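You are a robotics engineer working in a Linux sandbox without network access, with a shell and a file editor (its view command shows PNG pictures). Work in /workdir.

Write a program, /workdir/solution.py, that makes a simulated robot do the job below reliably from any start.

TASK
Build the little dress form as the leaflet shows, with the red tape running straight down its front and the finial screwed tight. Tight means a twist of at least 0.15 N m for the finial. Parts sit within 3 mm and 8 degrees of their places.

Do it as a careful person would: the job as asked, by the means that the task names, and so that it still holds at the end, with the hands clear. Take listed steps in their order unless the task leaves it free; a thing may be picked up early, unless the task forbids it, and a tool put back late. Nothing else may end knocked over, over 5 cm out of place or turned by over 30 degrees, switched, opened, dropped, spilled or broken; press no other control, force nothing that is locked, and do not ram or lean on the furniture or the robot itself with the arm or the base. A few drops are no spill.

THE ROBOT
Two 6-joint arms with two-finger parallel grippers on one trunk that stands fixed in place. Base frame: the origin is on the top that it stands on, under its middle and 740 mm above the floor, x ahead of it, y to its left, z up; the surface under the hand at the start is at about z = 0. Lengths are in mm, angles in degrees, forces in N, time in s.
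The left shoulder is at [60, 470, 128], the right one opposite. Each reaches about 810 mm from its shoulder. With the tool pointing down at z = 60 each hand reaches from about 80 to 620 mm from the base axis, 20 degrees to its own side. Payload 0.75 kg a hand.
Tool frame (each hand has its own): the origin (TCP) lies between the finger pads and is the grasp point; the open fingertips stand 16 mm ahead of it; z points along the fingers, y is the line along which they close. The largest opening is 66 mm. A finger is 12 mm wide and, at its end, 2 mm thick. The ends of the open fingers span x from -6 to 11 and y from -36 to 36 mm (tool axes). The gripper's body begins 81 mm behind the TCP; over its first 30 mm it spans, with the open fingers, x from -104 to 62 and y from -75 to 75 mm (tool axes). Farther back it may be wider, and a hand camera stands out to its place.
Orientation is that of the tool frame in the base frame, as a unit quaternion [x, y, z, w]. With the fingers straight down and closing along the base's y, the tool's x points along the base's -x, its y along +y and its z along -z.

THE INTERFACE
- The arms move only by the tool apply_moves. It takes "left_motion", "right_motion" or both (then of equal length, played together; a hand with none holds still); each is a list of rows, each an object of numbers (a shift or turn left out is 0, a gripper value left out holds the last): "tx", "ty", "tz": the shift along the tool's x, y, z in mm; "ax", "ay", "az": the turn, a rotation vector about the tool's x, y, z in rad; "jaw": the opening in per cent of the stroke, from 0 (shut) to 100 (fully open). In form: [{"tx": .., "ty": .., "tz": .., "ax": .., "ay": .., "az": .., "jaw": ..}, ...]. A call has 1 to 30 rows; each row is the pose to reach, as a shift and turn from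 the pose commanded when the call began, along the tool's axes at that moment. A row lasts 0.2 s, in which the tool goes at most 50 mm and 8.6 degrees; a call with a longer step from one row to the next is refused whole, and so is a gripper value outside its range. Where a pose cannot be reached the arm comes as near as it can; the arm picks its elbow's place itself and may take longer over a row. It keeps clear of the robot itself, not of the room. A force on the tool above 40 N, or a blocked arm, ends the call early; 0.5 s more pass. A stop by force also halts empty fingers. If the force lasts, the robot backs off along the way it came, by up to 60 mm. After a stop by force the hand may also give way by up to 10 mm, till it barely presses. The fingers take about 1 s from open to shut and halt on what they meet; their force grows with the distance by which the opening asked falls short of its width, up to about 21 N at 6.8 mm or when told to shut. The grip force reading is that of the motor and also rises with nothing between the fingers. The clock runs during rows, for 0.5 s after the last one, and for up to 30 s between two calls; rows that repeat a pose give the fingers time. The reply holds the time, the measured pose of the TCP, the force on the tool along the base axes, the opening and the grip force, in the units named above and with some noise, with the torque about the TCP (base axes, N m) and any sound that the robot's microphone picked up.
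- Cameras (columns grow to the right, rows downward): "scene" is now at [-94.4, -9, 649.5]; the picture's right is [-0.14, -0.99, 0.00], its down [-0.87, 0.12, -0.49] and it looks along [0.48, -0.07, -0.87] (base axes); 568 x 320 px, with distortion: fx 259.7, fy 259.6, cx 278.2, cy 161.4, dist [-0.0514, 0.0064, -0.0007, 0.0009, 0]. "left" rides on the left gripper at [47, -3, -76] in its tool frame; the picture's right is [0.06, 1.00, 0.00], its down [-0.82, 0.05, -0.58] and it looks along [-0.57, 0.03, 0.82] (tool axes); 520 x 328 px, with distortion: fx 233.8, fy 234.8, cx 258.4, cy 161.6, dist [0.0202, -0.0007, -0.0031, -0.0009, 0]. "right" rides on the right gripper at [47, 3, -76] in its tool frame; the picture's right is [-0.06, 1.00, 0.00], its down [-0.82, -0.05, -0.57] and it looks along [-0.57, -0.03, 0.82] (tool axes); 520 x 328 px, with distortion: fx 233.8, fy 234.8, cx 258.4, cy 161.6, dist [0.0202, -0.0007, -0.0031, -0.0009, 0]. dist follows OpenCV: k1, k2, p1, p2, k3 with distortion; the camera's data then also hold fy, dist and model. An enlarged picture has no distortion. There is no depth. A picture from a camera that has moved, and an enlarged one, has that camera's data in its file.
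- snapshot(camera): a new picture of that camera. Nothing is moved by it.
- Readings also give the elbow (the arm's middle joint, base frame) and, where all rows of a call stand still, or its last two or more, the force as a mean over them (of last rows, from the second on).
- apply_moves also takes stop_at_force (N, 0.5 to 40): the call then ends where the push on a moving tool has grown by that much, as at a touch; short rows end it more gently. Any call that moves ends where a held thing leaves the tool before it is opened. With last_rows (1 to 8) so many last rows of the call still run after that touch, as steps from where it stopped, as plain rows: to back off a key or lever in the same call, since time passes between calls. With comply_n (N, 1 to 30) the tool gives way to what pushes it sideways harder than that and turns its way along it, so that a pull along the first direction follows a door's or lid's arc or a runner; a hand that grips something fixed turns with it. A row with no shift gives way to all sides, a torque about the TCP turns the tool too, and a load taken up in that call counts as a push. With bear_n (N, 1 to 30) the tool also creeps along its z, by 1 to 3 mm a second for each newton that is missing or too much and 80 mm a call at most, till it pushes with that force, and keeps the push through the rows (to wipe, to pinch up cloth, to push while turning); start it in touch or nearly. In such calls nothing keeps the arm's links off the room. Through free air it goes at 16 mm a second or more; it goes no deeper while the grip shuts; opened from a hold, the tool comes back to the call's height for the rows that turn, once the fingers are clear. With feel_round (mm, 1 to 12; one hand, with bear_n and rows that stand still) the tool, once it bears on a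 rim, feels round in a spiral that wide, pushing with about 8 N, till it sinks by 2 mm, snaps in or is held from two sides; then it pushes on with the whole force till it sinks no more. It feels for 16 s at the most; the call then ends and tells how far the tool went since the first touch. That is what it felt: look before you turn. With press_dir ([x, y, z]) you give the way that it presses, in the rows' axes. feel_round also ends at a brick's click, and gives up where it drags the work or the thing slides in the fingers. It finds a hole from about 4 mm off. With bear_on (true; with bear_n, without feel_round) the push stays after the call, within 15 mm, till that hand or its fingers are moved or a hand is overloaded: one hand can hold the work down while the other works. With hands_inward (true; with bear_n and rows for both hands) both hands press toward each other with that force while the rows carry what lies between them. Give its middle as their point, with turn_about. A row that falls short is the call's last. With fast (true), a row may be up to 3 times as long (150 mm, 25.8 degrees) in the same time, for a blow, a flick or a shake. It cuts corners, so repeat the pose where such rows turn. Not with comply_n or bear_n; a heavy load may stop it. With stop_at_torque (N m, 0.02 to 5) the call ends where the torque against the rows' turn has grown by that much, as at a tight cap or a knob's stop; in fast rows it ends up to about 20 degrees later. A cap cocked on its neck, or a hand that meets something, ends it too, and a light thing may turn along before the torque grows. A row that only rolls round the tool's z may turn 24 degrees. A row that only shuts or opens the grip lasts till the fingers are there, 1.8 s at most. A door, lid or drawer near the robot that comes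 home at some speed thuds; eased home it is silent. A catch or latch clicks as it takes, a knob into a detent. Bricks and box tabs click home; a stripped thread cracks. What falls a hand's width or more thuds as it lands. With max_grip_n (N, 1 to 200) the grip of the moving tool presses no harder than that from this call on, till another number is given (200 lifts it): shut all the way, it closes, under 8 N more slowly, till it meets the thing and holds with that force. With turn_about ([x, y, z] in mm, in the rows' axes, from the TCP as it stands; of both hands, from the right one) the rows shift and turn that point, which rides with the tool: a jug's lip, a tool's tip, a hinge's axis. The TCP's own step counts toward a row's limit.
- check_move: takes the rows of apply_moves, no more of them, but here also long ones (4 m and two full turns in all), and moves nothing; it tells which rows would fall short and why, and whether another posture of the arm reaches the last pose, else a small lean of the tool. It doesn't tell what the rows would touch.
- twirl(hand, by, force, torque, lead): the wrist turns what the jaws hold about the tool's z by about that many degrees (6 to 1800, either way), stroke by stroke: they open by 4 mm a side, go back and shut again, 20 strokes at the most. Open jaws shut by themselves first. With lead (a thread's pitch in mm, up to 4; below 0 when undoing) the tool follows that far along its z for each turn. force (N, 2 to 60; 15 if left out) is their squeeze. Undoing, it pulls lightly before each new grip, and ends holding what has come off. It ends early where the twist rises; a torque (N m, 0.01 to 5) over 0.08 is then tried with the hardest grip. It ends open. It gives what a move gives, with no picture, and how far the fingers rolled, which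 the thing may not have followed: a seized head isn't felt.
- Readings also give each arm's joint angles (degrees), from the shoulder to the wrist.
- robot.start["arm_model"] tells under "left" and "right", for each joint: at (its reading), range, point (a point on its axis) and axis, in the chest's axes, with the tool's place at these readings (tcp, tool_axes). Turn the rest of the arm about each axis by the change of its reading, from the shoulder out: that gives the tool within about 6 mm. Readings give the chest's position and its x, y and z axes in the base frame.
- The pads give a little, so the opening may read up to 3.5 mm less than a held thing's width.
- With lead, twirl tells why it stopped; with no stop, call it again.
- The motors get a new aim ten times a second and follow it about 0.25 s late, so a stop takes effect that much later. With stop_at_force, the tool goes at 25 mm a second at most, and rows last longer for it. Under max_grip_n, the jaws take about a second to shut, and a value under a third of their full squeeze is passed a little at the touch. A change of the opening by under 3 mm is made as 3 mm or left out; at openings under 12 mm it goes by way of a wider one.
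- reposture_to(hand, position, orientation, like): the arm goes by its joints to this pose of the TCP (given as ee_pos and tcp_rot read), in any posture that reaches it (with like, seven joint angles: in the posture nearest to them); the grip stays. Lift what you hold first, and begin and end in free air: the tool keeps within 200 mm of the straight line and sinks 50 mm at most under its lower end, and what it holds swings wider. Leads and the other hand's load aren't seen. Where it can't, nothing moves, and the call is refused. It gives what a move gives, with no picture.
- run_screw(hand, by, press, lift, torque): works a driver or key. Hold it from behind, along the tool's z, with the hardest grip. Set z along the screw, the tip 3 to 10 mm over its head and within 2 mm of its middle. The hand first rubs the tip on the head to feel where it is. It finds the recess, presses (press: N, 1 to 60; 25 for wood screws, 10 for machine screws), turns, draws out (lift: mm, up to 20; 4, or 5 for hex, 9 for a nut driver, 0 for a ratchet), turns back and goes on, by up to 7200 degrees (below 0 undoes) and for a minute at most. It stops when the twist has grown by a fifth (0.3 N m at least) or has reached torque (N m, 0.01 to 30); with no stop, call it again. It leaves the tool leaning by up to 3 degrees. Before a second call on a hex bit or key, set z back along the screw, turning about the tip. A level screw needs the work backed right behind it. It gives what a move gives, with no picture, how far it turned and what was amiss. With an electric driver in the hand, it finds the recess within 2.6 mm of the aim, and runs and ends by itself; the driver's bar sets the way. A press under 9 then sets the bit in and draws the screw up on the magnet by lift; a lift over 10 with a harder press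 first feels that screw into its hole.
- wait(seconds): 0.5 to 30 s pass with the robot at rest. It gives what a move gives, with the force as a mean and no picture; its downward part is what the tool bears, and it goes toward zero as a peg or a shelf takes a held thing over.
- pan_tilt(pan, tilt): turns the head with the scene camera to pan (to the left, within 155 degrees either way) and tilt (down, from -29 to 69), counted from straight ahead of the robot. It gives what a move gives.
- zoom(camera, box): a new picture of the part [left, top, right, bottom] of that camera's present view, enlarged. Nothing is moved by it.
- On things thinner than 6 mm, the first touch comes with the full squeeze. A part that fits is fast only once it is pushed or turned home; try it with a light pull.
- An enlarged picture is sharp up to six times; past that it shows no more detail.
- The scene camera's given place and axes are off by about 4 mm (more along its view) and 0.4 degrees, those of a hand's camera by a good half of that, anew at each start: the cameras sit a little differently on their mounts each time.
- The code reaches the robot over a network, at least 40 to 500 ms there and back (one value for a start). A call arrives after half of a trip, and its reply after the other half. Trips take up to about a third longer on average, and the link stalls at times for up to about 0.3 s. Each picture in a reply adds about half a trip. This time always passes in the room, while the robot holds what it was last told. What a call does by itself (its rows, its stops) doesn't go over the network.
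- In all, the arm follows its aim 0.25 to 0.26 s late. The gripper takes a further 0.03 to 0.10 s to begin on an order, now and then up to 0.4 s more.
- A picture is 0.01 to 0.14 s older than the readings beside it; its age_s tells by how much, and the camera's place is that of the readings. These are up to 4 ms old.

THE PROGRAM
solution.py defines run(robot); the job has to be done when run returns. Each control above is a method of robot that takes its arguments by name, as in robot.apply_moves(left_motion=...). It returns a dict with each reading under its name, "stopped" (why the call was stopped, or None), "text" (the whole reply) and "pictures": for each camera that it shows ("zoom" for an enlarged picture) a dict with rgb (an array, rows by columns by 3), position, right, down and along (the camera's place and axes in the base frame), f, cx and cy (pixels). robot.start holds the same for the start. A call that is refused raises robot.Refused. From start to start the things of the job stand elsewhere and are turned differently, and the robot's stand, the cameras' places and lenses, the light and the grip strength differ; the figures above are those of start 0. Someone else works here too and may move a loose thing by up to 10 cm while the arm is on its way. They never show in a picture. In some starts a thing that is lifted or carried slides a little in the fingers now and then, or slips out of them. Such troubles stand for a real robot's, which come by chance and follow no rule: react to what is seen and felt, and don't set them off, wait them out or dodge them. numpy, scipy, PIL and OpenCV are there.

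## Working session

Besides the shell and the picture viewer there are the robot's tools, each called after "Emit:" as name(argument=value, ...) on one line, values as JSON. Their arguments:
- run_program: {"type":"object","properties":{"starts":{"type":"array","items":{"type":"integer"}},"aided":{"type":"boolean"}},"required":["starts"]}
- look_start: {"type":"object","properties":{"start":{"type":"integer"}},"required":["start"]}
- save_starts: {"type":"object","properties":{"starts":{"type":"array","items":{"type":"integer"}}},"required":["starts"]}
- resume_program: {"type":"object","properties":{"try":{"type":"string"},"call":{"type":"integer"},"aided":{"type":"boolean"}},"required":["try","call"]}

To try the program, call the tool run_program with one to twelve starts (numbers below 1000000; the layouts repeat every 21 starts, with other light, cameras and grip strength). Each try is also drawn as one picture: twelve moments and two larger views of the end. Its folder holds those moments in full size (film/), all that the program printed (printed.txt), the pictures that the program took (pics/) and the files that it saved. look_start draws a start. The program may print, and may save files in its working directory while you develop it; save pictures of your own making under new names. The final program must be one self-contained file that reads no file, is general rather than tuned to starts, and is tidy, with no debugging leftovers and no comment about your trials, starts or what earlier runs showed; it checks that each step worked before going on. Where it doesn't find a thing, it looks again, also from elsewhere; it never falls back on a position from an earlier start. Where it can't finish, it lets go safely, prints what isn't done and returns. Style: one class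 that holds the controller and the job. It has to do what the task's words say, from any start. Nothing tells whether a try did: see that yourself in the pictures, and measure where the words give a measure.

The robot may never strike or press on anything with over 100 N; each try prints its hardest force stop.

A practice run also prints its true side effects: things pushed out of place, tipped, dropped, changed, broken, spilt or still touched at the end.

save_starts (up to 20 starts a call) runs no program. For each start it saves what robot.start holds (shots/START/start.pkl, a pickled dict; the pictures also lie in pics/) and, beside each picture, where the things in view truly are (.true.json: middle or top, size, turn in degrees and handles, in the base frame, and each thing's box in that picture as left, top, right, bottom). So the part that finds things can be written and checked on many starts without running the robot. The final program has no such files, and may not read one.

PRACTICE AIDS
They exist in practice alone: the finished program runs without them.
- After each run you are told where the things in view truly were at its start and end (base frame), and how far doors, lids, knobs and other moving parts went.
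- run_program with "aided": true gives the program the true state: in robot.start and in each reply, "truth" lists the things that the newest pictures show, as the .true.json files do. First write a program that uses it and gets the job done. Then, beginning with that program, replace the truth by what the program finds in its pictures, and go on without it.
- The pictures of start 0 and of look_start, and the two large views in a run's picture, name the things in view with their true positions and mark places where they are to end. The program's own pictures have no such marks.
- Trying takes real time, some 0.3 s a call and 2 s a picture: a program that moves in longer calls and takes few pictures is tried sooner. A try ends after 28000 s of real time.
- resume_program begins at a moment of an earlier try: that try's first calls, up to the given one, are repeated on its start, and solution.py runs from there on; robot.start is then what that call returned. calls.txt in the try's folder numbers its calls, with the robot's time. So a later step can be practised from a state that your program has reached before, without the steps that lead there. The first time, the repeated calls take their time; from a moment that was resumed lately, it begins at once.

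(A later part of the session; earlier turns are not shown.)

```bash
cd /workdir/dev; cat src/c_vision.py
```

```text
def loft(profile, power):
    """Surface points and normals of a solid whose level sections are superellipses."""
    profile = np.array(profile, float)
    rings, cuts = profile[:, :4], profile[:, 4]
    sides = np.diff(rings, axis=0)
    lengths = np.concatenate([[99], np.hypot(sides[:, 0], sides[:, 1]), [99]])
    ways = np.vstack([[0, 1, 1, 0], sides / lengths[1:-1, None], [0, -1, -1, 0]])
    rows, slopes, creases = [], [], []
    for k, ring in enumerate(rings):
        cut = min(cuts[k], lengths[k] / 2, lengths[k + 1] / 2)
        before, after = ways[k], ways[k + 1]
        if k:
            rows += list(np.linspace(rows[-1], ring - cut * before, int(lengths[k] / 2.5) + 2)[1:-1])
            slopes += [before] * (len(rows) - len(slopes))
        if before[:2] @ after[:2] < np.cos(24 * DEG) and cuts[k] < 3:
            creases.append(len(rows) + 2)
        for t in np.linspace(0, 1, 5):
            rows.append(ring - cut * (1 - t) ** 2 * before + cut * t ** 2 * after)
            slopes.append((1 - t) * before + t * after)
    rows, slopes = np.array(rows), np.array(slopes)
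    angle = np.linspace(0, 2 * np.pi, 96 if rings[:, 1].max() > 12 else 48, endpoint=False)
    radius = (abs(np.cos(angle)) ** power + abs(np.sin(angle)) ** power) ** (-1 / power)
    u, v = radius * np.cos(angle), radius * np.sin(angle)
    du, dv = -np.sign(v) * abs(v) ** (power - 1), np.sign(u) * abs(u) ** (power - 1)

    def sweep(table):
        z, a, b, c = table.T[:, :, None]
        return np.stack([a * u, c + b * v, z + 0 * u], -1).reshape(-1, 3)

    points = sweep(rows)
    round_way = np.stack([rows[:, 1:2] * du, rows[:, 2:3] * dv, 0 * rows[:, :1] * u], -1).reshape(-1, 3)
    normals = np.cross(round_way, sweep(slopes))
    index = np.arange(len(points)).reshape(len(rows), -1)
    pairs = np.vstack([np.c_[index[:-1].ravel(), index[1:].ravel()],
                       np.c_[index[1:-1].ravel(), np.roll(index[1:-1], 1, 1).ravel()]])
    return Record(rows=rows, power=power, points=points, round_way=round_way, pairs=pairs,
                  normals=normals / norm(normals, axis=1, keepdims=True),
                  creases=index[creases].ravel(), low=points.min(0), high=points.max(0))


SOLIDS = {name: [loft(*profile) for profile in PROFILES[name]] for name in PARTS}
FINGER = loft(*FINGER_PROFILE)
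BODY_HEIGHT = {name: PROFILES[name][0][0][-1][0] for name in PARTS}


def inside(solid, points, margin):
    """Which points lie deeper in the solid than the margin."""
    z = points[..., 2]
    a, b, c = (np.interp(z, solid.rows[:, 0], solid.rows[:, i]) for i in (1, 2, 3))
    u = abs(points[..., 0]) / np.maximum(a - margin, 0.01)
    v = abs(points[..., 1] - c) / np.maximum(b - margin, 0.01)
    level = (z > solid.low[2] + 0.6 * margin) & (z < solid.high[2] - 0.6 * margin)
    return level & (u ** solid.power + v ** solid.power < 1)


def hidden_by(solid, T, points):
    """Which points, in the camera's frame, the solid at pose T hides."""
    local, eye = carry(inv(T), points), inv(T)[:3, 3]
    ray = (eye - local) / norm(eye - local, axis=1, keepdims=True) + 1e-9
    walls = np.stack([(solid.low - local) / ray, (solid.high - local) / ray])
    near, far = np.maximum(walls.min(0).max(1), 0.8), walls.max(0).min(1)
    hit = far > near
    if hit.any():
        depth = near[hit, None] + (far - near)[hit, None] * np.linspace(0, 1, 24) ** 1.5
        hit[hit] = inside(solid, local[hit, None] + depth[..., None] * ray[hit, None], 0.4).any(1)
    return hit


# ------------------------------------------------------------------ pictures
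def view_of(picture):
    """An undistorted picture with its lens."""
    rgb, f, centre = picture["rgb"], picture["f"], np.array([picture["cx"], picture["cy"]])
    if picture.get("dist") is not None:
        lens = np.array([[f, 0, centre[0]], [0, picture.get("fy", f), centre[1]], [0, 0, 1]])
        plain = np.array([[f, 0, centre[0]], [0, f, centre[1]], [0, 0, 1]])
        maps = cv2.initUndistortRectifyMap(lens, np.array(picture["dist"], float), None, plain,
                                           rgb.shape[1::-1], cv2.CV_32FC1)
        rgb = cv2.remap(rgb, *maps, cv2.INTER_CUBIC, borderMode=cv2.BORDER_REPLICATE)
    return Record(rgb=rgb, image=cv2.GaussianBlur(rgb.astype(np.float32), (0, 0), 0.8), f=f,
                  centre=centre, size=np.array(rgb.shape[1::-1]), edge_maps={},
                  solids=[], balls=np.zeros((0, 4)))


def camera_pose(picture):
    U, _, V = np.linalg.svd(np.c_[picture["right"], picture["down"], picture["along"]])
    return pose(U @ V, picture["position"])


def pixels(view, points):
    return view.centre + view.f * points[..., :2] / np.maximum(points[..., 2:], 1)


def sample(image, places):
    places = places.astype(np.float32)
    return cv2.remap(image, places[..., 0], places[..., 1], cv2.INTER_LINEAR,
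                     borderMode=cv2.BORDER_REPLICATE)


def tones(colours):
    """Brightness and two hues, on scales where equal steps make equally clear edges."""
    r, g, b = np.moveaxis(np.log(colours + 12), -1, 0)
    return np.stack([(r + g + b) / 3, 4 * (r - g), 2 * (b - g)], -1)


def visible(view, name, T, points):
    """Which points of a part at pose T the camera sees, away from where it meets other parts."""
    points = carry(T, points)
    at = pixels(view, points)
    seen = (points[:, 2] > 20) & (at > 4).all(1) & (at < view.size - 5).all(1)
    for solid in SOLIDS[name]:
        seen[seen] = ~hidden_by(solid, T, points[seen])
    for owner, solid, place in view.solids:
        if owner != name and seen.any():
            seen[seen] = ~(hidden_by(solid, place, points[seen])
                           | inside(solid, carry(inv(place), points[seen]), -2.0))
    ray = points / norm(points, axis=1, keepdims=True)
    along = np.clip(ray @ view.balls[:, :3].T, 0, norm(points, axis=1, keepdims=True))
    miss = norm(along[..., None] * ray[:, None] - view.balls[:, :3], axis=2)
    return seen & (miss > view.balls[:, 3]).all(1)


def blending(view, name, points):
    """Which points of a part, in the camera's frame, are seen against another part of its shade."""
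    behind = points * (1 + 120 / norm(points, axis=1, keepdims=True))
    return np.any([hidden_by(solid, place, behind) for owner, solid, place in view.solids
                   if owner not in (None, name) and (owner in DARK) == (name in DARK)], axis=0)


def outline(view, name, T, gap=4):
    """The visible silhouette and creases of a part at pose T in the camera's frame."""
    eye = inv(T)[:3, 3]
    rims, creases = [], []
    for solid in SOLIDS[name]:
        facing = ((eye - solid.points) * solid.normals).sum(1)
        i, j = solid.pairs[facing[solid.pairs].prod(1) < 0].T
        share = (facing[i] / (facing[i] - facing[j]))[:, None]
        both = np.c_[solid.points, solid.normals]
        rims.append(np.c_[both[i] * (1 - share) + both[j] * share, np.ones(len(i))])
        k = solid.creases[facing[solid.creases] > 0]
        across = np.cross(solid.round_way[k], eye - solid.points[k])
        creases.append(np.c_[solid.points[k], across, np.zeros(len(k))])
    edges = np.vstack(rims + creases)
    edges = edges[visible(view, name, T, edges[:, :3])]
    at = pixels(view, carry(T, edges[:, :3]))
    rim = edges[:, 6] > 0
    apart = rim | (norm(at[:, None] - at[rim], axis=2).min(1, initial=99) > 3)
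    keep = np.flatnonzero(apart)[np.unique((at[apart] // gap) @ [1, 4096], return_index=True)[1]]
    points, normals, at = edges[keep, :3], edges[keep, 3:6], at[keep]
    across = (normals @ T[:3, :3].T)[:, :2]
    length = norm(across, axis=1, keepdims=True) + 1e-9
    scale = view.f / carry(T, points)[:, 2]
    slope = normals * scale[:, None] / length
    return Record(points=points, at=at, across=across / length, rim=rim[keep], scale=scale,
                  jacobian=np.c_[slope, np.cross(points, slope)])


def find_edges(view, edges, reach):
    """For each outline point, the offset and strength of the best edge across it."""
    steps = np.arange(-np.ceil(reach) - 2, np.ceil(reach) + 3)
    line = edges.at[:, None] + steps[:, None] * edges.across[:, None]
    along = (edges.across[:, ::-1] * [1, -1])[:, None]
    colours = sum(sample(view.image, line + k * along) for k in (-1.5, 0, 1.5)) / 3
    shades = tones(colours)
    strength = norm(shades[:, 3:-1] - shades[:, 1:-3], axis=2)
    rise = norm(colours[:, 2:] - colours[:, :-2], axis=2)
    peak = (rise[:, 1:-1] >= rise[:, :-2]) & (rise[:, 1:-1] >= rise[:, 2:])
    score = peak * np.sqrt(np.minimum(strength, 0.6)) * np.exp(-0.75 * (steps[2:-2] / reach) ** 2)
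    row, best = np.arange(len(score)), score.argmax(1)
    a, b, c = (rise[row, best + k] for k in range(3))
    offset = steps[2:-2][best] + np.clip(0.5 * (a - c) / np.minimum(a - 2 * b + c, -1e-3), -0.5, 0.5)
    return offset, strength[row, best] * peak[row, best]


def edge_map(view, blur):
    """Edge strength in eight directions."""
    if blur not in view.edge_maps:
        shades = tones(cv2.GaussianBlur(view.image, (0, 0), blur))
        gx, gy = (cv2.Sobel(shades, -1, *order) * blur / 3 for order in ((1, 0), (0, 1)))
        steep = [norm(gx * np.cos(a) + gy * np.sin(a), axis=2) for a in np.arange(8) * np.pi / 8]
        view.edge_maps[blur] = np.clip(np.array(steep) - np.roll(steep, 4, axis=0), 0, 0.3)
    return view.edge_maps[blur]


def search(view, edges, T, doubt):
    """The pose within the doubt about T that lays the outline best on the picture's edges."""
    random = np.random.default_rng(0)
    root = np.linalg.cholesky(doubt + 1e-12 * np.eye(6))
    some = slice(None, None, max(1, len(edges.points) // 70))
    points = edges.points[some]
    way = np.round(np.arctan2(*edges.across[some].T[::-1]) * 8 / np.pi).astype(int) % 8
    best = np.zeros((1, 6))
    for count, width, blur, keep in ((2500, 1.4, 3.5, 25), (60, 0.3, 2, 6), (100, 0.12, 1.2, 1)):
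        draws = np.repeat(best, count, axis=0)
        draws[1:] += width * random.standard_normal(draws[1:].shape)
        steps = draws @ root.T
        moved = points + steps[:, None, :3] + np.cross(steps[:, None, 3:], points)
        at = np.clip(np.round(pixels(view, carry(T, moved))).astype(int), 0, view.size - 1)
        score = edge_map(view, blur)[way, at[..., 1], at[..., 0]].mean(1)
        best = draws[np.argsort(-score * np.exp(-0.006 * (draws ** 2).sum(1)))[:keep]]
    return T @ nudge(root @ best[0])


def fit_part(view, name, expected, doubt):
    """Fits a part's outline. Gives its pose, that pose's covariance and the share of edges found."""
    T, edges = expected, outline(view, name, expected)
    if len(edges.points) < 20:
        return None
    if ((edges.jacobian @ doubt) * edges.jacobian).sum(1).mean() > 2.0 ** 2:
        T = search(view, edges, T, doubt)
    prior = np.zeros((7, 7))
    prior[:6, :6] = inv(doubt + spread(0.3, 0.3, 0.3, 0.3))
    prior[6, 6] = 0.15 ** -2
    for reach in (5, 3.5, 2.5, 2.5):
        edges = outline(view, name, T)
        if len(edges.points) < 20:
            return None
        offset, strength = find_edges(view, edges, reach)
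        # The seventh unknown is a swelling of the silhouette; neighbouring points err together.
        J = np.c_[edges.jacobian, edges.scale * edges.rim]
        noise = np.square(np.where(edges.rim, 0.15, 0.4) * edges.scale) + 0.25 ** 2
        trust = np.clip((strength - 0.04) / 0.12, 0, 1) * min(0.3, 25 / len(J)) / noise
        step, drawn = np.zeros(7), np.append(between(expected, T), 0)
        for share in (1, 0.7, 0.5, 0.4):
            weight = trust / (1 + ((offset - J @ step) / (reach * share)) ** 2) ** 2
            information = J.T @ (weight[:, None] * J)
            step = np.linalg.solve(information + prior, J.T @ (weight * offset) - prior @ drawn)
        T = T @ nudge(step[:6])
    found = (abs(offset - J @ step) < np.maximum(1.0, 0.4 * edges.scale)) & (strength > 0.06)
    # The pictures' own verdict, with the pull of the expected pose taken out again.
    loose = prior.copy()
    loose[:6, :6] = inv(spread(20, 20, 20, 20))
    covariance = inv(information + loose)
    free = covariance @ (J.T @ (weight * offset) - information @ step)
    clear = edges.rim & ~blending(view, name, carry(T, edges.points))
    return Record(pose=T, measured=T @ nudge(free[:6]), covariance=covariance[:6, :6], edges=edges,
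                  share=np.average(found, weights=np.where(clear, 1, 0.3)), count=int(found.sum()))


# ------------------------------------------------------------------ finding things by their colour
def materials(view):
    """Masks of what each pixel shows, judged against the green of the table."""
    r, g, b = np.moveaxis(np.log(view.image + 4), -1, 0)
    shades = np.stack([g, r - g, b - g], -1)
    greenness = shades[..., 1] + 0.5 * shades[..., 2]
    lit = (view.image[..., 1] > 50) & (shades[..., 1] < np.percentile(shades[..., 1], 40))
    table = lit & (greenness <= np.percentile(greenness[lit], 60)) if lit.any() else ~lit
    light, red, blue = np.moveaxis(shades - np.median(shades[table], axis=0), -1, 0)
    warm = (red > 0.115) & (red - 1.2 * blue > 0.14)
    other = ~warm & ((red > 0.115) | (red + blue > 0.14))
    return Record(light=light, red=red, warm=warm, iron=other & (light < -0.35),
                  paper=other & (light > -0.2), table=~warm & ~other, tape=red > 0.62)


def silhouette(view, name, T, shrink=1):
    mask = np.zeros(view.size[::-1] // shrink, np.uint8)
    for solid in SOLIDS[name]:
        rings = solid.points.reshape(len(solid.rows), -1, 3)[:, ::3]
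        rings = np.concatenate([rings[:-1:3], rings[-1:]])
        at = np.clip(((pixels(view, carry(T, rings)) + 0.5) / shrink - 0.5) * 8, -3e4, 3e4).astype(np.int32)
        for k in range(len(at) - 1):
            cv2.fillConvexPoly(mask, cv2.convexHull(at[k:k + 2].reshape(-1, 2)), 1, shift=3)
    return mask


def grown(mask, by):
    by = 2 * int(round(by)) + 1
    return cv2.dilate(mask.astype(np.uint8), cv2.getStructuringElement(cv2.MORPH_ELLIPSE, (by, by))) > 0


def on_level(view, camera, at, height):
    """Where the rays through pixels meet a level."""
    flat = (np.array(at, float) - view.centre) / view.f
    ray = np.concatenate([flat, np.ones_like(flat[..., :1])], -1) @ camera[:3, :3].T
    return camera[:3, 3] + ray * (height - camera[2, 3]) / np.minimum(ray[..., 2:], -1e-3)


def middle_of(name):
    return np.array([0, 0, BODY_HEIGHT[name] / 2])


def resting_poses(name):
    """The ways in which a part can lie on the table, upright first, each with its middle over the origin."""
    points = np.vstack([solid.points[::2] for solid in SOLIDS[name]]) - middle_of(name)
    k = np.arange(1500) + 0.5
    z = k / 750 - 1
    downs = np.c_[np.sqrt(1 - z * z) * np.cos(2.39996 * k), np.sqrt(1 - z * z) * np.sin(2.39996 * k), z]
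    heights = (downs @ points.T).max(1)
    found = [np.array([0, 0, -1.0])]
    for i in np.argsort(heights):
        if heights[i] <= heights[downs @ downs[i] > np.cos(12 * DEG)].min():
            alike = [np.arccos(np.clip(down @ downs[i], -1, 1)) for down in found]
            if name in ROUND:
                alike = [abs(np.arccos(down[2]) - np.arccos(downs[i, 2])) for down in found]
            if min(alike) > 25 * DEG and (downs[i, 2] < 0.99 or name in TENONED[1:]):
                found.append(downs[i])
    poses = []
    for down in found:
        T = turn(1, np.pi - np.arccos(down[2])) @ turn(2, -np.arctan2(down[1], down[0]))
        poses.append(shift(z=(points @ down).max()) @ T @ shift(*-middle_of(name)))
    return poses


RESTING = {name: resting_poses(name) for name in PARTS[1:]} | {"foot": [pose()]}


def match_part(view, camera, stuff, name, point, poses, known):
    """The poses among these, shifted near a point, whose silhouettes cover the part's colour best."""
    shrink, size = 3, tuple(view.size // 3)
    own = (stuff.warm | stuff.iron if name == "foot" else stuff.warm) & ~known
    own, hidden = (cv2.resize(mask[:size[1] * 3, :size[0] * 3].astype(np.float32), size,
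                              interpolation=cv2.INTER_AREA) for mask in (own, known))
    scale = view.f / norm(point - camera[:3, 3]) / shrink
    slack = int(14 * scale) + 1
    covered, own = (np.pad(mask, slack) for mask in (own + 0.6 * hidden, own))
    found = []
    for T in poses:
        middle = carry(T, middle_of(name))
        at = pixels(view, carry(inv(camera), point))
        T = shift(*on_level(view, camera, at, middle[2]) - middle) @ T
        inner = silhouette(view, name, inv(camera) @ T, shrink)
        band = grown(inner, 6 * scale) & (inner == 0)
        overlap = cv2.matchTemplate(covered, inner.astype(np.float32), cv2.TM_CCORR)
        overlap /= inner.sum() + 1 + cv2.matchTemplate(own, band.astype(np.float32), cv2.TM_CCORR)
        _, score, _, best = cv2.minMaxLoc(overlap)
        moved = on_level(view, camera, [at, at + shrink * (np.array(best) - slack)], middle[2])
        found.append((score, shift(*moved[1] - moved[0]) @ T))
    return sorted(found, key=lambda entry: -entry[0])


def likeness(view, stuff, name, fit, known):
    """How well a fitted part agrees with the picture in edges, area and shade: 0 to 1."""
    inner = silhouette(view, name, fit.pose) > 0
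    own = stuff.warm | stuff.iron if name == "foot" else stuff.warm
    band = grown(inner, 6 * fit.edges.scale.mean()) & ~inner & ~known
    inner &= ~known
    if not inner.any():
        return 0.0
    overlap = (own & inner).sum() / (inner.sum() + (own & band).sum())
    around = grown(inner, 20 * fit.edges.scale.mean()) & stuff.table
    light = np.median(stuff.light[inner]) - (np.median(stuff.light[around]) if around.any() else 0)
    shade = light < -0.2 if name in DARK else light > -0.35
    return overlap * fit.share * (1 if shade else 0.5)


def guesses(view, camera, stuff, name, point, rests, known):
    """Fits of a part that rests in one of these ways near a point, as (likeness, pose)."""
    matches = []
    for rest in rests:
        upright = rest[2, 2] > 0.999
        turns = np.arange(24 if not upright else 12 if name in TAPED + ("hem",) else 1) * 15 * DEG
        best = match_part(view, camera, stuff, name, point, [turn(2, a) @ rest for a in turns], known)
        if not upright:
            matches += [(score, T, spread(3, 3, 7, 10)) for score, T in best[:2]]
            continue
        turns = range(0, 180, 30) if name in PARTS[:2] else (0, 180) if name in TAPED else (0,)
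        matches += [(best[0][0], best[0][1] @ turn(2, a * DEG), spread(2, 2, 0.5, 0.1 if name in ROUND else 10))
                    for a in turns]
    found = []
    for score, T, doubt in sorted(matches, key=lambda match: -match[0])[:8]:
        fit = fit_part(view, name, inv(camera) @ T, doubt) if score > 0.55 else None
        if fit:
            found.append((likeness(view, stuff, name, fit, known), camera @ fit.pose))
    return found


def tape_sides(view, stuff, name, T):
    """The share of red along the middle of a section's front and of its back; None where unseen."""
    rows = SOLIDS[name][0].rows
    rows = rows[(rows[:, 0] > 3) & (rows[:, 0] < BODY_HEIGHT[name] - 3)]
    scale = view.f / T[2, 3]
    red = cv2.dilate(stuff.red, np.ones((int(2 * scale) * 2 + 1,) * 2))
    shares = []
    for side in (-1, 1):
        line = np.c_[0 * rows[:, 0], rows[:, 3] + side * rows[:, 2], rows[:, 0]]
        normal = np.gradient(line, axis=0) @ [[0, 0, 0], [0, 0, -side], [0, side, 0]]
        eye = inv(T)[:3, 3] - line
        facing = (normal * eye).sum(1) > 0.2 * norm(normal, axis=1) * norm(eye, axis=1)
        line = line[facing & visible(view, name, T, line)]
        at = pixels(view, carry(T, line))
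        clear = len(line) > 4 and norm(at[0] - at[-1]) > 8 and 4 * scale * abs(np.cos(np.arctan2(*eye[0, :2]))) > 2.5
        shares.append(np.mean(sample(red, at[None]) > 0.5) if clear else None)
    return shares


def blobs(view, camera, stuff, known):
    """Places on the table where something of a part's colour lies."""
    count, labels, stats, centres = cv2.connectedComponentsWithStats((stuff.warm & ~known).astype(np.uint8))
    found = []
    for k in range(1, count):
        point = on_level(view, camera, centres[k], 18)
        area = stats[k, cv2.CC_STAT_AREA] * (norm(point - camera[:3, 3]) / view.f) ** 2
        if 90 < area < 16000 and -200 < point[0] < 520 and abs(point[1]) < 560:
            ring = grown(labels == k, 4) & ~grown(labels == k, 1)
            if stuff.table[ring].mean() > 0.25 or (stuff.iron | known)[ring].mean() > 0.8:
                found.append((-stuff.table[ring].mean() - stuff.iron[ring].mean() / 2, point))
    return [point for _, point in sorted(found, key=lambda entry: entry[0])]


def find_leaflet(view, camera, stuff):
    """The pose of the leaflet's lower edge, with the print facing -y, or None."""
    up = np.array([0, np.sin(LEAFLET_LEAN), np.cos(LEAFLET_LEAN)])
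    half, gap = LEAFLET_WIDTH / 2, 7
    pairs = [((x, 0, 0) + gap * up, (x, -gap, 0)) for x in np.linspace(20 - half, half - 20, 14)]
    pairs += [((side * (half - gap), 0, 0) + rise * up, (side * (half + gap), 0, 0) + rise * up)
              for side in (-1, 1) for rise in (12, 28, 44, 60)]
    bright = ((stuff.light > 0.05) & ~stuff.table).astype(np.float32)
    maps = [np.pad(cv2.GaussianBlur(mask, (0, 0), 1.0), 1) for mask in (bright, stuff.table.astype(np.float32))]
    rim = np.argwhere(grown(stuff.table, 1) & cv2.morphologyEx(bright, cv2.MORPH_OPEN, np.ones((3, 3))).astype(bool))
    places = on_level(view, camera, rim[::3, ::-1], 0)
    tries = np.array([(x, y, a) for x, y, _ in places[abs(places).max(1) < 650] for a in np.arange(90) * 4 * DEG])
    if not len(tries):
        return None
    for _ in range(2):
        points = np.einsum("nij,pkj->npki", spin(2, tries[:, 2]), np.array(pairs))
        points[..., :2] += tries[:, None, None, :2]
        at = np.clip(np.round(pixels(view, carry(inv(camera), points))).astype(int) + 1, 0, view.size + 1)
        score = (maps[0][at[..., 0, 1], at[..., 0, 0]] * maps[1][at[..., 1, 1], at[..., 1, 0]])
        score = score[:, :14].mean(1) * (0.3 + 0.7 * score[:, 14:].mean(1))
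        best = tries[score.argmax()]
        tries = best + np.random.default_rng(0).normal(0, (5, 5, 1.5 * DEG), (1500, 3))
    return shift(*best[:2]) @ turn(2, best[2]) if score.max() > 0.33 else None
```

```bash
cd /workdir/dev; cat src/d_room.py src/e_core.py | cut -c1-140 | head -330
```

```text
# ------------------------------------------------------------------ room for the arm
# The arm is a set of balls (x, y, z, radius) on its links; obstacles are upright prisms with
# rounded corners (pose of the middle, half sizes of the flat core, corner radius, half height).
UPPER_BALLS = np.array([(0, 0, 130, 36), (0, 0, 200, 36), (10, 0, 270, 42), (60, 0, 300, 45)], float)
FORE_BALLS = np.array([(0, 0, 60, 36), (0, 0, 115, 34), (0, 0, 170, 38), (0, 0, 220, 50),
                       (0, 0, 260, 50), (0, 0, 300, 44)], float)
HAND_BALLS = np.array([(0, 0, -158, 40), (0, 0, -118, 36), (0, 28, -93, 31), (0, -28, -93, 31),
                       (0, 55, -93, 31), (0, -55, -93, 31), (-48, 0, -115, 26), (-80, 0, -112, 34),
                       (47, 0, -86, 18)], float)
FINGER_BALLS = np.array([(3, 1, 11, 6), (3, 2, 2, 8), (3, 4, -10, 11), (3, 7, -28, 16),
                         (3, 12, -54, 23)], float)
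TIP = np.array([2.9, 0, 16.5])
PAD = TIP - (0, 0, 4)
REACH_OF_ROOM = 660
HEAD_AXIS = -160
BODY_BALLS = len(UPPER_BALLS) + len(FORE_BALLS) + len(HAND_BALLS)


def prism(T, core, radius, half_height):
    return Record(into=inv(T), size=np.array([*core, radius, half_height], float))


def pillar(x, y, radius, height):
    return prism(shift(x, y, height / 2), (0, 0), radius, height / 2)


def part_prisms(name, T):
    found = []
    for solid in SOLIDS[name]:
        a, b, h = (solid.high - solid.low) / 2
        found.append(prism(T @ shift(*(solid.high + solid.low) / 2), (a - min(a, b), 0), b, h))
    return found


def part_balls(name):
    """Balls that fill a carried part, in its own frame."""
    a, b, _ = SOLIDS[name][0].high
    radius = min(b, BODY_HEIGHT[name] / 2, 12)
    around = np.linspace(0, 2 * np.pi, 8, endpoint=False)
    return np.array([((a - radius) * np.cos(t), (b - radius) * np.sin(t), z, radius + 2)
                     for t in around for z in {radius, BODY_HEIGHT[name] - radius}])


def stand_prisms(shoulders):
    """The head's post and the arms' pedestals."""
    found = [pillar(0, 0, 52, 45), pillar(0, 0, 35, 100),
             prism(shift(-80, 0, 370) @ turn(1, -16.5 * DEG), (0, 0), 20, 300)]
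    for x, y, _ in shoulders:
        found += [pillar(x, y, 125, 34), pillar(x, y, 105, 88),
                  prism(shift(x - 130, y, 40), (60, 35), 25, 40)]
    return found


def leaflet_prisms(T):
    sheet = T @ turn(0, -LEAFLET_LEAN) @ shift(z=LEAFLET_LENGTH / 2)
    half = LEAFLET_WIDTH / 2
    return [prism(sheet, (half, 0), 8, LEAFLET_LENGTH / 2), prism(T @ shift(0, 150, 130), (half, 40), 8, 130),
            prism(T @ shift(0, 90, 50), (half, 35), 8, 50)]


def gaps(balls, prisms):
    """Distance of each ball from the nearest prism."""
    into, size = np.array([p.into for p in prisms]), np.array([p.size for p in prisms])
    local = abs(np.einsum("pij,...j->...pi", into[:, :3, :3], balls[..., :3]) + into[:, :3, 3])
    side = norm(np.maximum(local[..., :2] - size[:, :2], 0), axis=-1) - size[:, 2]
    top = local[..., 2] - size[:, 3]
    distance = np.hypot(np.maximum(side, 0), np.maximum(top, 0)) + np.minimum(np.maximum(side, top), 0)
    return distance.min(-1) - balls[..., 3]


def tool_turn(azimuth, lean):
    """Fingers down, the camera looking toward the azimuth, then leaning that way."""
    return turn(2, azimuth) @ turn(1, -lean) @ FINGERS_DOWN


def upright(T):
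    return T[2, 2] > np.cos(20 * DEG)


def grips(name, standing):
    """Tool poses in a part's frame: from above by its tenon or rod, and if it lies, also by its body."""
    found, any_way = [], range(0, 360, 15)
    for azimuth in (0, 90, 180, 270) if name in TENONED else any_way:
        crosswise = name in TENONED and azimuth % 180 > 0
        width = 20 if crosswise else 2 * SOLIDS[name][name not in ROUND].high[1]
        for lean in range(-30, 31, 10) if standing else range(-50, 51, 10):
            tool = (shift(z=GRIP_HEIGHT[name] + 4.7 * abs(np.sin(lean * DEG)))
                    @ tool_turn(azimuth * DEG, lean * DEG) @ shift(*-TIP))
            if standing or name in TAPED:
                found.append(Record(tool=tool, width=width, cost=abs(lean) / 10 + 2 * crosswise,
                                    kind=(azimuth * (name not in ROUND), lean)))
    for height in () if standing else BODY_GRIPS[name]:
        for azimuth in any_way if name in ROUND + ("column",) else (0, 180):
            for lean in range(-180, 180, 10):
                for depth in (2, 7):
                    tool = shift(z=height) @ tool_turn(azimuth * DEG, lean * DEG) @ shift(*(0, 0, depth) - TIP)
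                    found.append(Record(tool=tool, width=2 * SOLIDS[name][0].high[1],
                                        cost=abs(lean) / 10 - depth / 7, kind=None))
    return found


# ------------------------------------------------------------------ the job
# The filter's state. An arm: joint offsets, pedestal pose, camera mount, passing error of the
# tool. The scene camera: mount, passing error. A part: its step from a stored pose.
SLOTS = {"left": np.arange(24), "right": np.arange(24, 48), "scene": np.arange(48, 60)}
SLOTS.update({name: np.arange(6) + 60 + 6 * k for k, name in enumerate(PARTS)})
PASSING = {"left": spread(0.7, 0.7, 0.2, 0.2), "right": spread(0.7, 0.7, 0.2, 0.2),
           "scene": spread(0.3, 0.3, 0.06, 0.06)}
STIRRED = np.array([0.04, 0.12, 0.15, 0.12, 0.12, 0.12]) * DEG
ROW_KEYS = ("tx", "ty", "tz", "ax", "ay", "az")
SIGHT = 18 * DEG
LOOSE = spread(3, 3, 5, 5)


def other_hand(hand):
    return HANDS[hand == "left"]


class Setback(Exception):
    """A step did not work out."""


class DressFormBuilder:
    def __init__(self, robot):
        self.robot = robot
        start = robot.start
        chest = pose(np.array(start["chest axes"]).T, start["chest position"])
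        self.arms = {}
        self.x = np.zeros(60 + 6 * len(PARTS))
        self.P = np.zeros((len(self.x), len(self.x)))
        for hand in HANDS:
            shoulder = carry(chest, np.array(start["arm_model"][hand]["point"][1]))
            self.arms[hand] = Record(shoulder=shoulder, q=None, parked=None, load=None, width=0.0,
                                     calibrated=False, used=[])
            offsets = np.diag(np.square(np.array([1.2, 0.7, 0.7, 3.5, 3.5, 3.5]) * DEG))
            for k, block in enumerate((offsets, spread(7, 5, 0.5, 0.5), spread(1.8, 1.8, 0.3, 0.3),
                                       PASSING[hand])):
                self.loosen(SLOTS[hand][6 * k:6 * k + 6], block)
        self.loosen(SLOTS["scene"][:6], spread(3.5, 6, 0.35, 0.35))
        self.loosen(SLOTS["scene"][6:], PASSING["scene"])
        self.read(start)
        for hand, arm in self.arms.items():
            arm.mount = inv(forward(arm.shoulder, arm.q)) @ camera_pose(start["pictures"][hand])
            arm.command = arm.q - droop(arm.q)
        self.head = camera_pose(start["pictures"]["scene"])
        self.lenses = start["pictures"]
        self.stored = {}
        self.stack = []
        self.tape = {}
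        self.front = None
        self.failed_grips = []
        self.last_seen = np.zeros(3)
        self.taken_upright = True
        self.snug = self.straight = False
        self.torques = []
        self.furniture = stand_prisms([arm.shoulder for arm in self.arms.values()])
        self.random = np.random.default_rng(0)

    # -------------------------------------------------------------- what is believed
    def read(self, reply):
        self.reply = reply
        for hand, arm in self.arms.items():
            T = pose(quaternion_matrix(reply[hand + "_tcp_rot"]), reply[hand + "_ee_pos"])
            q = backward(arm.shoulder, T)
            if arm.q is not None and abs(q - arm.q).max() > 0.1 * DEG:
                self.forget_passing(hand, np.exp(-norm(q - arm.q) / (60 * DEG)))
            arm.q, arm.opening = q, reply[hand + "_opening"]
        return reply

    def loosen(self, slots, covariance):
        self.P[np.ix_(slots, slots)] += covariance

    def forget_passing(self, name, kept):
        slots = SLOTS[name][-6:]
        self.x[slots] *= kept
        self.P[slots] *= kept
        self.P[:, slots] *= kept
        self.loosen(slots, (1 - kept ** 2) * PASSING[name])

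    def pedestal(self, hand, x):
        return shift(*self.arms[hand].shoulder) @ nudge(x[SLOTS[hand][6:12]])

    def tool(self, hand, x=None, q=None):
        """The true pose of a tool, at its present joint readings or at others."""
        x = self.x if x is None else x
        q = (self.arms[hand].q if q is None else q) + x[SLOTS[hand][:6]]
        return self.pedestal(hand, x) @ forward(np.zeros(3), q) @ nudge(x[SLOTS[hand][18:]])

    def posture(self, hand, T):
        """The joint readings at which a tool truly has pose T."""
        errors = self.x[SLOTS[hand]]
        bare = inv(self.pedestal(hand, self.x)) @ T @ inv(nudge(errors[18:]))
        return backward(np.zeros(3), bare) - errors[:6]

    def camera(self, name, x=None):
        x = self.x if x is None else x
        if name == "scene":
            return self.head @ nudge(x[SLOTS[name][:6]] + x[SLOTS[name][6:]])
        return self.tool(name, x) @ self.arms[name].mount @ nudge(x[SLOTS[name][12:18]])

    def holder(self, name):
        return next((hand for hand in HANDS if self.arms[hand].load == name), None)

    def grip_pose(self, name, x=None):
        """A part's pose in the tool that holds it, else in the base frame."""
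        return self.stored[name] @ nudge((self.x if x is None else x)[SLOTS[name]])

    def place(self, name, x=None):
        T, hand = self.grip_pose(name, x), self.holder(name)
        return T if hand is None else self.tool(hand, x) @ T

    def slopes(self, function, x, names):
        """A function of the state and its derivatives by the errors of the named things."""
        names = set(names) | {self.holder(name) for name in names} - {None}
        value = function(x)
        J = np.zeros((len(value), len(x)))
        for i in np.concatenate([SLOTS[name] for name in names]):
            size = 0.1 if self.P[i, i] > 0.02 else 1e-3
            moved = x.copy()
            moved[i] += size
            J[:, i] = (function(moved) - value) / size
        return value, J

    def learn(self, misfit, names, noise, limit=np.inf):
        """Takes in a measurement whose misfit should be nil, unless it is too surprising."""
        x = self.x
        for _ in range(4):
            value, J = self.slopes(misfit, x, names)
            news = -value - J @ (self.x - x)
            weight = inv(J @ self.P @ J.T + noise)
            gain = self.P @ J.T @ weight
            x, last = self.x + gain @ news, x
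            if abs(x - last)[SLOTS[names[0]][3:6]].max() < 0.3 * DEG:
                break
        surprise = news @ weight @ news
        if surprise < limit:
            rest = np.eye(len(x)) - gain @ J
            self.P = rest @ self.P @ rest.T + gain @ noise @ gain.T + np.diag((0.02 * (x - self.x)) ** 2)
            self.x = x
        return surprise

    def assume(self, name, T, doubt):
        """Starts afresh with a part at pose T."""
        slots = SLOTS[name]
        self.stored[name] = T
        self.x[slots] = self.P[slots] = self.P[:, slots] = 0
        self.loosen(slots, doubt)

    def rebase(self, name, function, names):
        """Gives a part the pose that a function of the state yields, with its doubt carried over."""
        T = function(self.x)
        F = np.eye(len(self.x))
        F[SLOTS[name]] = self.slopes(lambda x: between(T, function(x)), self.x, names)[1]
        self.stored[name], self.x[SLOTS[name]], self.P = T, 0, F @ self.P @ F.T

    # -------------------------------------------------------------- looking
    def finger_poses(self, hand):
        half = self.arms[hand].opening / 2
        return [self.tool(hand) @ shift(3, 0, 0) @ turn(2, side) @ shift(0, half, 0) for side in (0, np.pi)]

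    def take(self, camera, box=None):
        if box is None:
            picture = self.robot.snapshot(camera=camera)["pictures"][camera]
        else:
            picture = self.robot.zoom(camera=camera, box=[int(round(b)) for b in box])["pictures"]["zoom"]
        if camera == "scene":
            self.head = camera_pose(picture)
            self.forget_passing("scene", 0.5)
        view = view_of(picture)
        view.camera = camera
        return view

    def furnish(self, view):
        """Enters in a view what may hide things from its camera."""
        into = inv(self.camera(view.camera))
        view.solids = [(name, solid, into @ self.place(name)) for name in self.stored for solid in SOLIDS[name]]
        view.solids += [(None, FINGER, into @ T) for hand in HANDS for T in self.finger_poses(hand)]
        balls = np.vstack([self.balls(hand, self.arms[hand].q)[:BODY_BALLS]
                           for hand in HANDS if hand != view.camera])
        view.balls = np.c_[carry(into, balls[:, :3]), 0.9 * balls[:, 3]]

    def measure(self, view, name):
        """Fits a part in a view and learns from it: True if found, False if not, None if too little shows."""
        def relative(x):
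            return inv(self.camera(view.camera, x)) @ self.place(name, x)

        expected, names = relative(self.x), (view.camera, name)
        at = pixels(view, expected[:3, 3])
        if expected[2, 3] < 30 or (abs(at - view.size / 2) > view.size).any():
            return None
        self.furnish(view)
        J = self.slopes(lambda x: between(expected, relative(x)), self.x, names)[1]
        fit = fit_part(view, name, expected, J @ self.P @ J.T)
        if fit is None or (fit.count < 15 and len(fit.edges.points) < 30):
            return None
        found = fit.share > 0.55 and self.learn(lambda x: between(fit.measured, relative(x)), names,
                                                fit.covariance + spread(0.08, 0.08, 0.1, 0.1), 30) < 30
        if found and name in TAPED and self.tape.get(name) != "seen":
            self.read_tape(view, name)
        return bool(found)

    def read_tape(self, view, name):
        """Notes where a section's tape is, seen or inferred from a plain side, and turns the belief to match."""
        sides = tape_sides(view, materials(view), name, inv(self.camera(view.camera)) @ self.place(name))
        red = [share is not None and share > 0.6 for share in sides]
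        plain = [share is not None and share < 0.1 and name not in self.tape for share in sides]
        if (red[0] or plain[1]) != (red[1] or plain[0]):
            self.tape[name] = "seen" if any(red) else "inferred"
            if red[1] or plain[0]:
                offset = 2 * np.mean(SOLIDS[name][0].rows[:, 3])
                self.rebase(name, lambda x: self.grip_pose(name, x) @ shift(y=offset) @ turn(2, np.pi), (name,))
                self.loosen(SLOTS[name], spread(1.5, 0.1, 0.1, 1.5))
                self.unstack(name)
                self.measure(view, name)

    def track(self, view, name, doubt):
        """Measures a part that may have shifted by about the doubt."""
        found = self.measure(view, name)
        if found is False:
            self.loosen(SLOTS[name], doubt)
            found = self.measure(view, name)
        return found

    def middle(self, name):
        return carry(self.place(name), middle_of(name))

    def box(self, camera, point, width):
        """The part of a camera's picture that shows so many mm round a point, or None."""
        lens = self.lenses[camera]
        local = carry(inv(self.camera(camera)), np.array(point, float))
```

```bash
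cd /workdir/dev; cat src/d_room.py src/e_core.py | tail -n +331; 
```

```text
        flat = local[:2] / max(local[2], 1)
        k1, k2 = lens.get("dist", (0, 0))[:2]
        at = [lens["cx"], lens["cy"]] + lens["f"] * flat * (1 + k1 * flat @ flat + k2 * (flat @ flat) ** 2)
        size = np.array(lens["rgb"].shape[1::-1])
        half = size / size[1] * np.clip(lens["f"] * width / 2 / max(local[2], 1), size[1] / 12, size[1] / 2)
        if local[2] < 1 or (abs(at - size / 2) > size / 2 - half[1] / 2).any():
            return None
        at = np.clip(at, half, size - half)
        return [*(at - half), *(at + half)]

    def turn_head(self, point):
        away = np.array(point, float) - self.head[:3, 3]
        pan = np.arctan2(point[1], point[0] - HEAD_AXIS) / DEG
        tilt = np.arctan2(-away[2], np.hypot(away[0], away[1])) / DEG
        self.aim_head(pan, tilt)

    def aim_head(self, pan, tilt):
        self.read(self.robot.pan_tilt(pan=float(np.clip(pan, -150, 150)), tilt=float(np.clip(tilt, 0, 68))))
        return self.take("scene")

    def close_up(self, point, width):
        """An enlarged picture from the head, which turns if it has to."""
        if self.box("scene", point, width) is None:
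            self.turn_head(point)
        return self.take("scene", self.box("scene", point, width))

    # -------------------------------------------------------------- room and routes
    def balls(self, hand, q, opening=None, load=None):
        """The arm as balls in the base frame, for one or many postures; load is (part, grip pose)."""
        half = (self.arms[hand].opening if opening is None else opening) / 2
        finger = FINGER_BALLS + [0, half, 0, 0]
        on_tool = [HAND_BALLS, finger, finger * [1, -1, 1, 1]]
        if load:
            filling = part_balls(load[0])
            on_tool.append(np.c_[carry(load[1], filling[:, :3]), filling[:, 3]])
        found = []
        frames = links(np.zeros(3), q + self.x[SLOTS[hand][:6]])
        for (axes, origin), balls in zip(frames, (UPPER_BALLS, FORE_BALLS, np.vstack(on_tool))):
            centres = np.einsum("...ij,bj->...bi", axes, balls[:, :3]) + origin[..., None, :]
            centres = carry(self.pedestal(hand, self.x), centres)
            found.append(np.concatenate([centres, balls[:, 3:] + 0 * centres[..., :1]], -1))
        return np.concatenate(found, -2)

    def things(self, but=()):
        """The furniture and the parts that are not in a hand."""
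        names = [name for name in self.stored if name not in but and not self.holder(name)]
        return self.furniture + [found for name in names for found in part_prisms(name, self.place(name))]

    def obstacles(self, hand):
        other = other_hand(hand)
        balls = self.balls(other, self.arms[other].q, load=self.load_of(other))
        return self.things() + [prism(shift(*ball[:3]), (0, 0), ball[3] + 10, ball[3] + 10) for ball in balls[1::2]]

    def room(self, hand, q, prisms, opening=None, load=None, table=0.0):
        """The least gap round the arm in each posture; the table counts as so much lower."""
        balls = self.balls(hand, q, opening, load)
        over_table = balls[..., 2] - balls[..., 3] + table
        from_walls = REACH_OF_ROOM - abs(balls[..., :2]).max(-1) - balls[..., 3]
        upper, gripper = balls[..., :len(UPPER_BALLS), None, :], balls[..., None, BODY_BALLS - len(HAND_BALLS):, :]
        folded = norm(upper[..., :3] - gripper[..., :3], axis=-1) - upper[..., 3] - gripper[..., 3]
        return np.minimum(np.min([gaps(balls, prisms), over_table, from_walls], axis=(0, -1)),
                          folded.min((-1, -2)) - 10)

    def load_of(self, hand):
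        name = self.arms[hand].load
        return name and (name, self.grip_pose(name))

    def route(self, hand, goal):
        """Postures that lead to the goal by straight runs of the joints, clear of everything."""
        arm, prisms, load = self.arms[hand], self.obstacles(hand), self.load_of(hand)
        margin = 20 if arm.calibrated else 45
        ends = np.array([arm.q, goal])
        end_room = np.minimum(self.room(hand, ends, prisms, load=load) - 1.5, margin)
        end_places = links(arm.shoulder, ends)[2][1]

        def free(a, b):
            run = np.linspace(a, b, int(abs(b - a).max() / (1.5 * DEG)) + 2)
            away = norm(links(arm.shoulder, run)[2][1][:, None] - end_places, axis=2)
            needed = np.minimum(margin, (end_room + 0.2 * away).min(1))
            return (self.room(hand, run, prisms, load=load) >= needed).all()

        if free(*ends):
            return [goal]
        nodes = list(ends)
        for q in ends:
            nodes += [self.posture(hand, shift(z=up) @ self.tool(hand, q=q)) for up in (30, 70, 130, 200)]
        for _ in range(150):
            q = ends[0] + self.random.uniform(-0.2, 1.2, 6) * (ends[1] - ends[0])
            q = q + self.random.normal(0, 15 * DEG, 6) * [1, 1, 1, 0.3, 0, 2]
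            q[4] = np.pi - q[1] - q[2] + self.random.uniform(-30, 10) * DEG
            nodes.append(q)
        nodes = np.array(nodes)
        usable = self.room(hand, nodes, prisms, load=load) >= margin
        nodes = nodes[(usable & [within_limits(q) for q in nodes]) | (np.arange(len(nodes)) < 2)]
        cost = norm((nodes[:, None] - nodes) * [1.5, 1.5, 1, 0.5, 0.5, 0.3], axis=2) + 0.1
        checked = set()
        for _ in range(400):
            length, parents = dijkstra(cost, indices=1, return_predecessors=True)
            if np.isinf(length[0]):
                break
            path = [0]
            while path[-1] != 1:
                path.append(parents[path[-1]])
            for leg in zip(path, path[1:]):
                if leg not in checked and not free(nodes[leg[0]], nodes[leg[1]]):
                    cost[leg] = cost[leg[::-1]] = np.inf
                    break
                checked.add(leg)
            else:
                return list(nodes[path[1:]])
        raise Setback("there is no free way for the arm")

    # -------------------------------------------------------------- moving
    def rows(self, hand, commands):
        arm = self.arms[hand]
        origin = forward(arm.shoulder, arm.command)
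        return [dict(zip(ROW_KEYS, between(origin, forward(arm.shoulder, q)).tolist())) for q in commands]

    def accepts(self, hand, postures):
        """Whether the robot itself would go through these postures."""
        rows = self.rows(hand, [q - droop(q) for q in postures])
        return "short" not in self.robot.check_move(**{hand + "_motion": rows})["text"]

    def send(self, hand, commands, jaw=None, **options):
        """Plays joint commands as rows; True if they were ended by the torque that was to end them."""
        arm, rows = self.arms[hand], self.rows(hand, commands)
        if jaw is not None:
            rows = [dict(row, jaw=float(np.clip(jaw / 0.66, 0, 100))) for row in rows]
        reply = self.read(self.robot.apply_moves(**{hand + "_motion": rows}, **options))
        arm.command = commands[-1]
        if reply["stopped"] or "short" in reply["text"]:
            arm.command = arm.q - 0.8 * droop(arm.q)
            if not (reply["stopped"] and "stop_at_torque" in options):
                raise Setback(f"the {hand} arm did not get through: {reply['stopped'] or 'it fell short'}")
        return bool(reply["stopped"])

    def pull(self, hand):
        """How far the command and gravity pull at each joint."""
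        arm = self.arms[hand]
        return arm.command + droop(arm.q) - arm.q

    def revise_command(self, hand, moved):
        """Corrects the believed command, which no reading tells, by where the joints came to rest."""
        arm, pull = self.arms[hand], self.pull(hand)
        limit = play(arm.q)
        true = np.where(abs(moved) > STIRRED, np.sign(moved) * limit, np.clip(pull, -limit, limit))
        arm.command = arm.command + 0.4 * np.clip(true - pull, -0.8 * DEG, 0.8 * DEG)

    def run_joints(self, hand, run, pace, in_air=True, **options):
        """Follows close-set postures, the command leading each joint by its droop and play."""
        arm, pull, commands = self.arms[hand], self.pull(hand), []
        last, moved = arm.q, np.zeros(6)
        if not within_limits(run[-1], -3 * DEG) or abs(np.diff(run, axis=0, prepend=[last])).max() > 20 * DEG:
            raise Setback("a pose is out of reach")
        for q in run:
            step = np.where(abs(q - last) > 0.04 * DEG, q - last, 0)
            last, moved = last + step, np.where(step * moved < 0, 0, moved) + step
            pull = np.where(moved, np.sign(moved) * play(q), pull)
            commands.append(q - droop(q) + pull)
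        rows = paced(arm.shoulder, np.array([arm.command] + commands), pace)
        for first in range(0, len(rows), 30):
            if self.send(hand, rows[first:first + 30], **options):
                return True
        if in_air:
            self.revise_command(hand, np.where(abs(moved) > 0.3 * DEG, moved, 0))
        return False

    def travel(self, hand, goal):
        for q in self.route(hand, goal):
            self.run_joints(hand, np.linspace(self.arms[hand].q, q, 60)[1:], 30 if self.arms[hand].load else 42)

    def glide(self, hand, T, pace=8, in_air=True):
        """Moves the tool straight to pose T."""
        origin = self.tool(hand)
        step = between(origin, T)
        run = np.array([self.posture(hand, origin @ nudge(share * step)) for share in np.linspace(0, 1, 21)[1:]])
        if norm(step[3:]) > 60 * DEG:
            raise Setback("the hand would have to turn too far")
        self.run_joints(hand, run, pace, in_air)

    def sweep(self, hand, pose_at, start, end, in_air=False, **options):
        """Takes the tool through the poses for a range of angles; True if the torque ended that."""
        run = np.array([self.posture(hand, pose_at(angle)) for angle in np.linspace(start, end, 41)[1:]])
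        return self.run_joints(hand, run, 42 if abs(end - start) > 1 else 15, in_air, **options)

    def trim(self, hand, point, goal, in_air=True):
        """Shifts the command so that a point of the tool comes nearest to the goal; gives what is left.

        Small turns are not carried out reliably, so there is none. The shift is chosen by its
        mean outcome under the joints' play and the scatter of the motors' aim.
        """
        arm, draw = self.arms[hand], self.random.normal
        now, aim, limit = carry(self.tool(hand), point), forward(arm.shoulder, arm.command), play(arm.q)
        effect = np.array([carry(self.tool(hand, q=arm.q + 1e-3 * unit), point) - now for unit in np.eye(6)]) / 1e-3
        drive = np.array([backward(arm.shoulder, shift(*-0.5 * unit) @ aim) - arm.command for unit in np.eye(3)]) / -0.5
        pulls = self.pull(hand) + draw(0, 0.35, (60, 3)) @ drive + draw(0, 0.03 * DEG, (60, 6))
        pulls = np.vstack([pulls, 2 * self.pull(hand) - pulls])
        best = goal - now
        for width in (2, 0.7, 0.2):
            shifts = best + draw(0, width, (150, 3))
            pulled = pulls + (shifts @ drive)[:, None]
            miss = now + (pulled - np.clip(pulled, -limit, limit)) @ effect - goal
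            best = shifts[np.square(miss * [1, 1, 0.4]).sum((1, 2)).argmin()]
        before = arm.q
        self.send(hand, [backward(arm.shoulder, shift(*share * best) @ aim) for share in (0.6, 1)])
        if in_air:
            self.revise_command(hand, arm.q - before)
        return carry(self.tool(hand), point) - goal

    def lower(self, hand, point, T, rises, clear, give=3.2):
        """Steps a point of the tool down the z axis of pose T until it lags by the give; returns its height.

        Above the clear height it touches nothing.
        """
        for rise in rises:
            lag = self.trim(hand, point, (T @ shift(z=rise))[:3, 3], rise > clear)[2]
            if rise < clear and lag > give:
                break
        return rise + lag

    def relax(self, hand):
        """Takes the pull out of the joints, so that the arm stays put when it lets go."""
        q = self.arms[hand].q
        self.send(hand, [q - droop(q)])

    def set_jaws(self, hand, opening, **options):
        self.send(hand, [self.arms[hand].command] * 2, jaw=opening, **options)

    def eye_pose(self, hand, point, distance, azimuth, slant):
        """The tool pose whose camera sees the point ahead of the fingers, so far off the vertical."""
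        sight = np.array([-np.sin(SIGHT), 0, np.cos(SIGHT)])
        spot = self.arms[hand].mount[:3, 3] + distance * sight
        return shift(*point) @ tool_turn(azimuth, slant - SIGHT) @ shift(*-spot)
```

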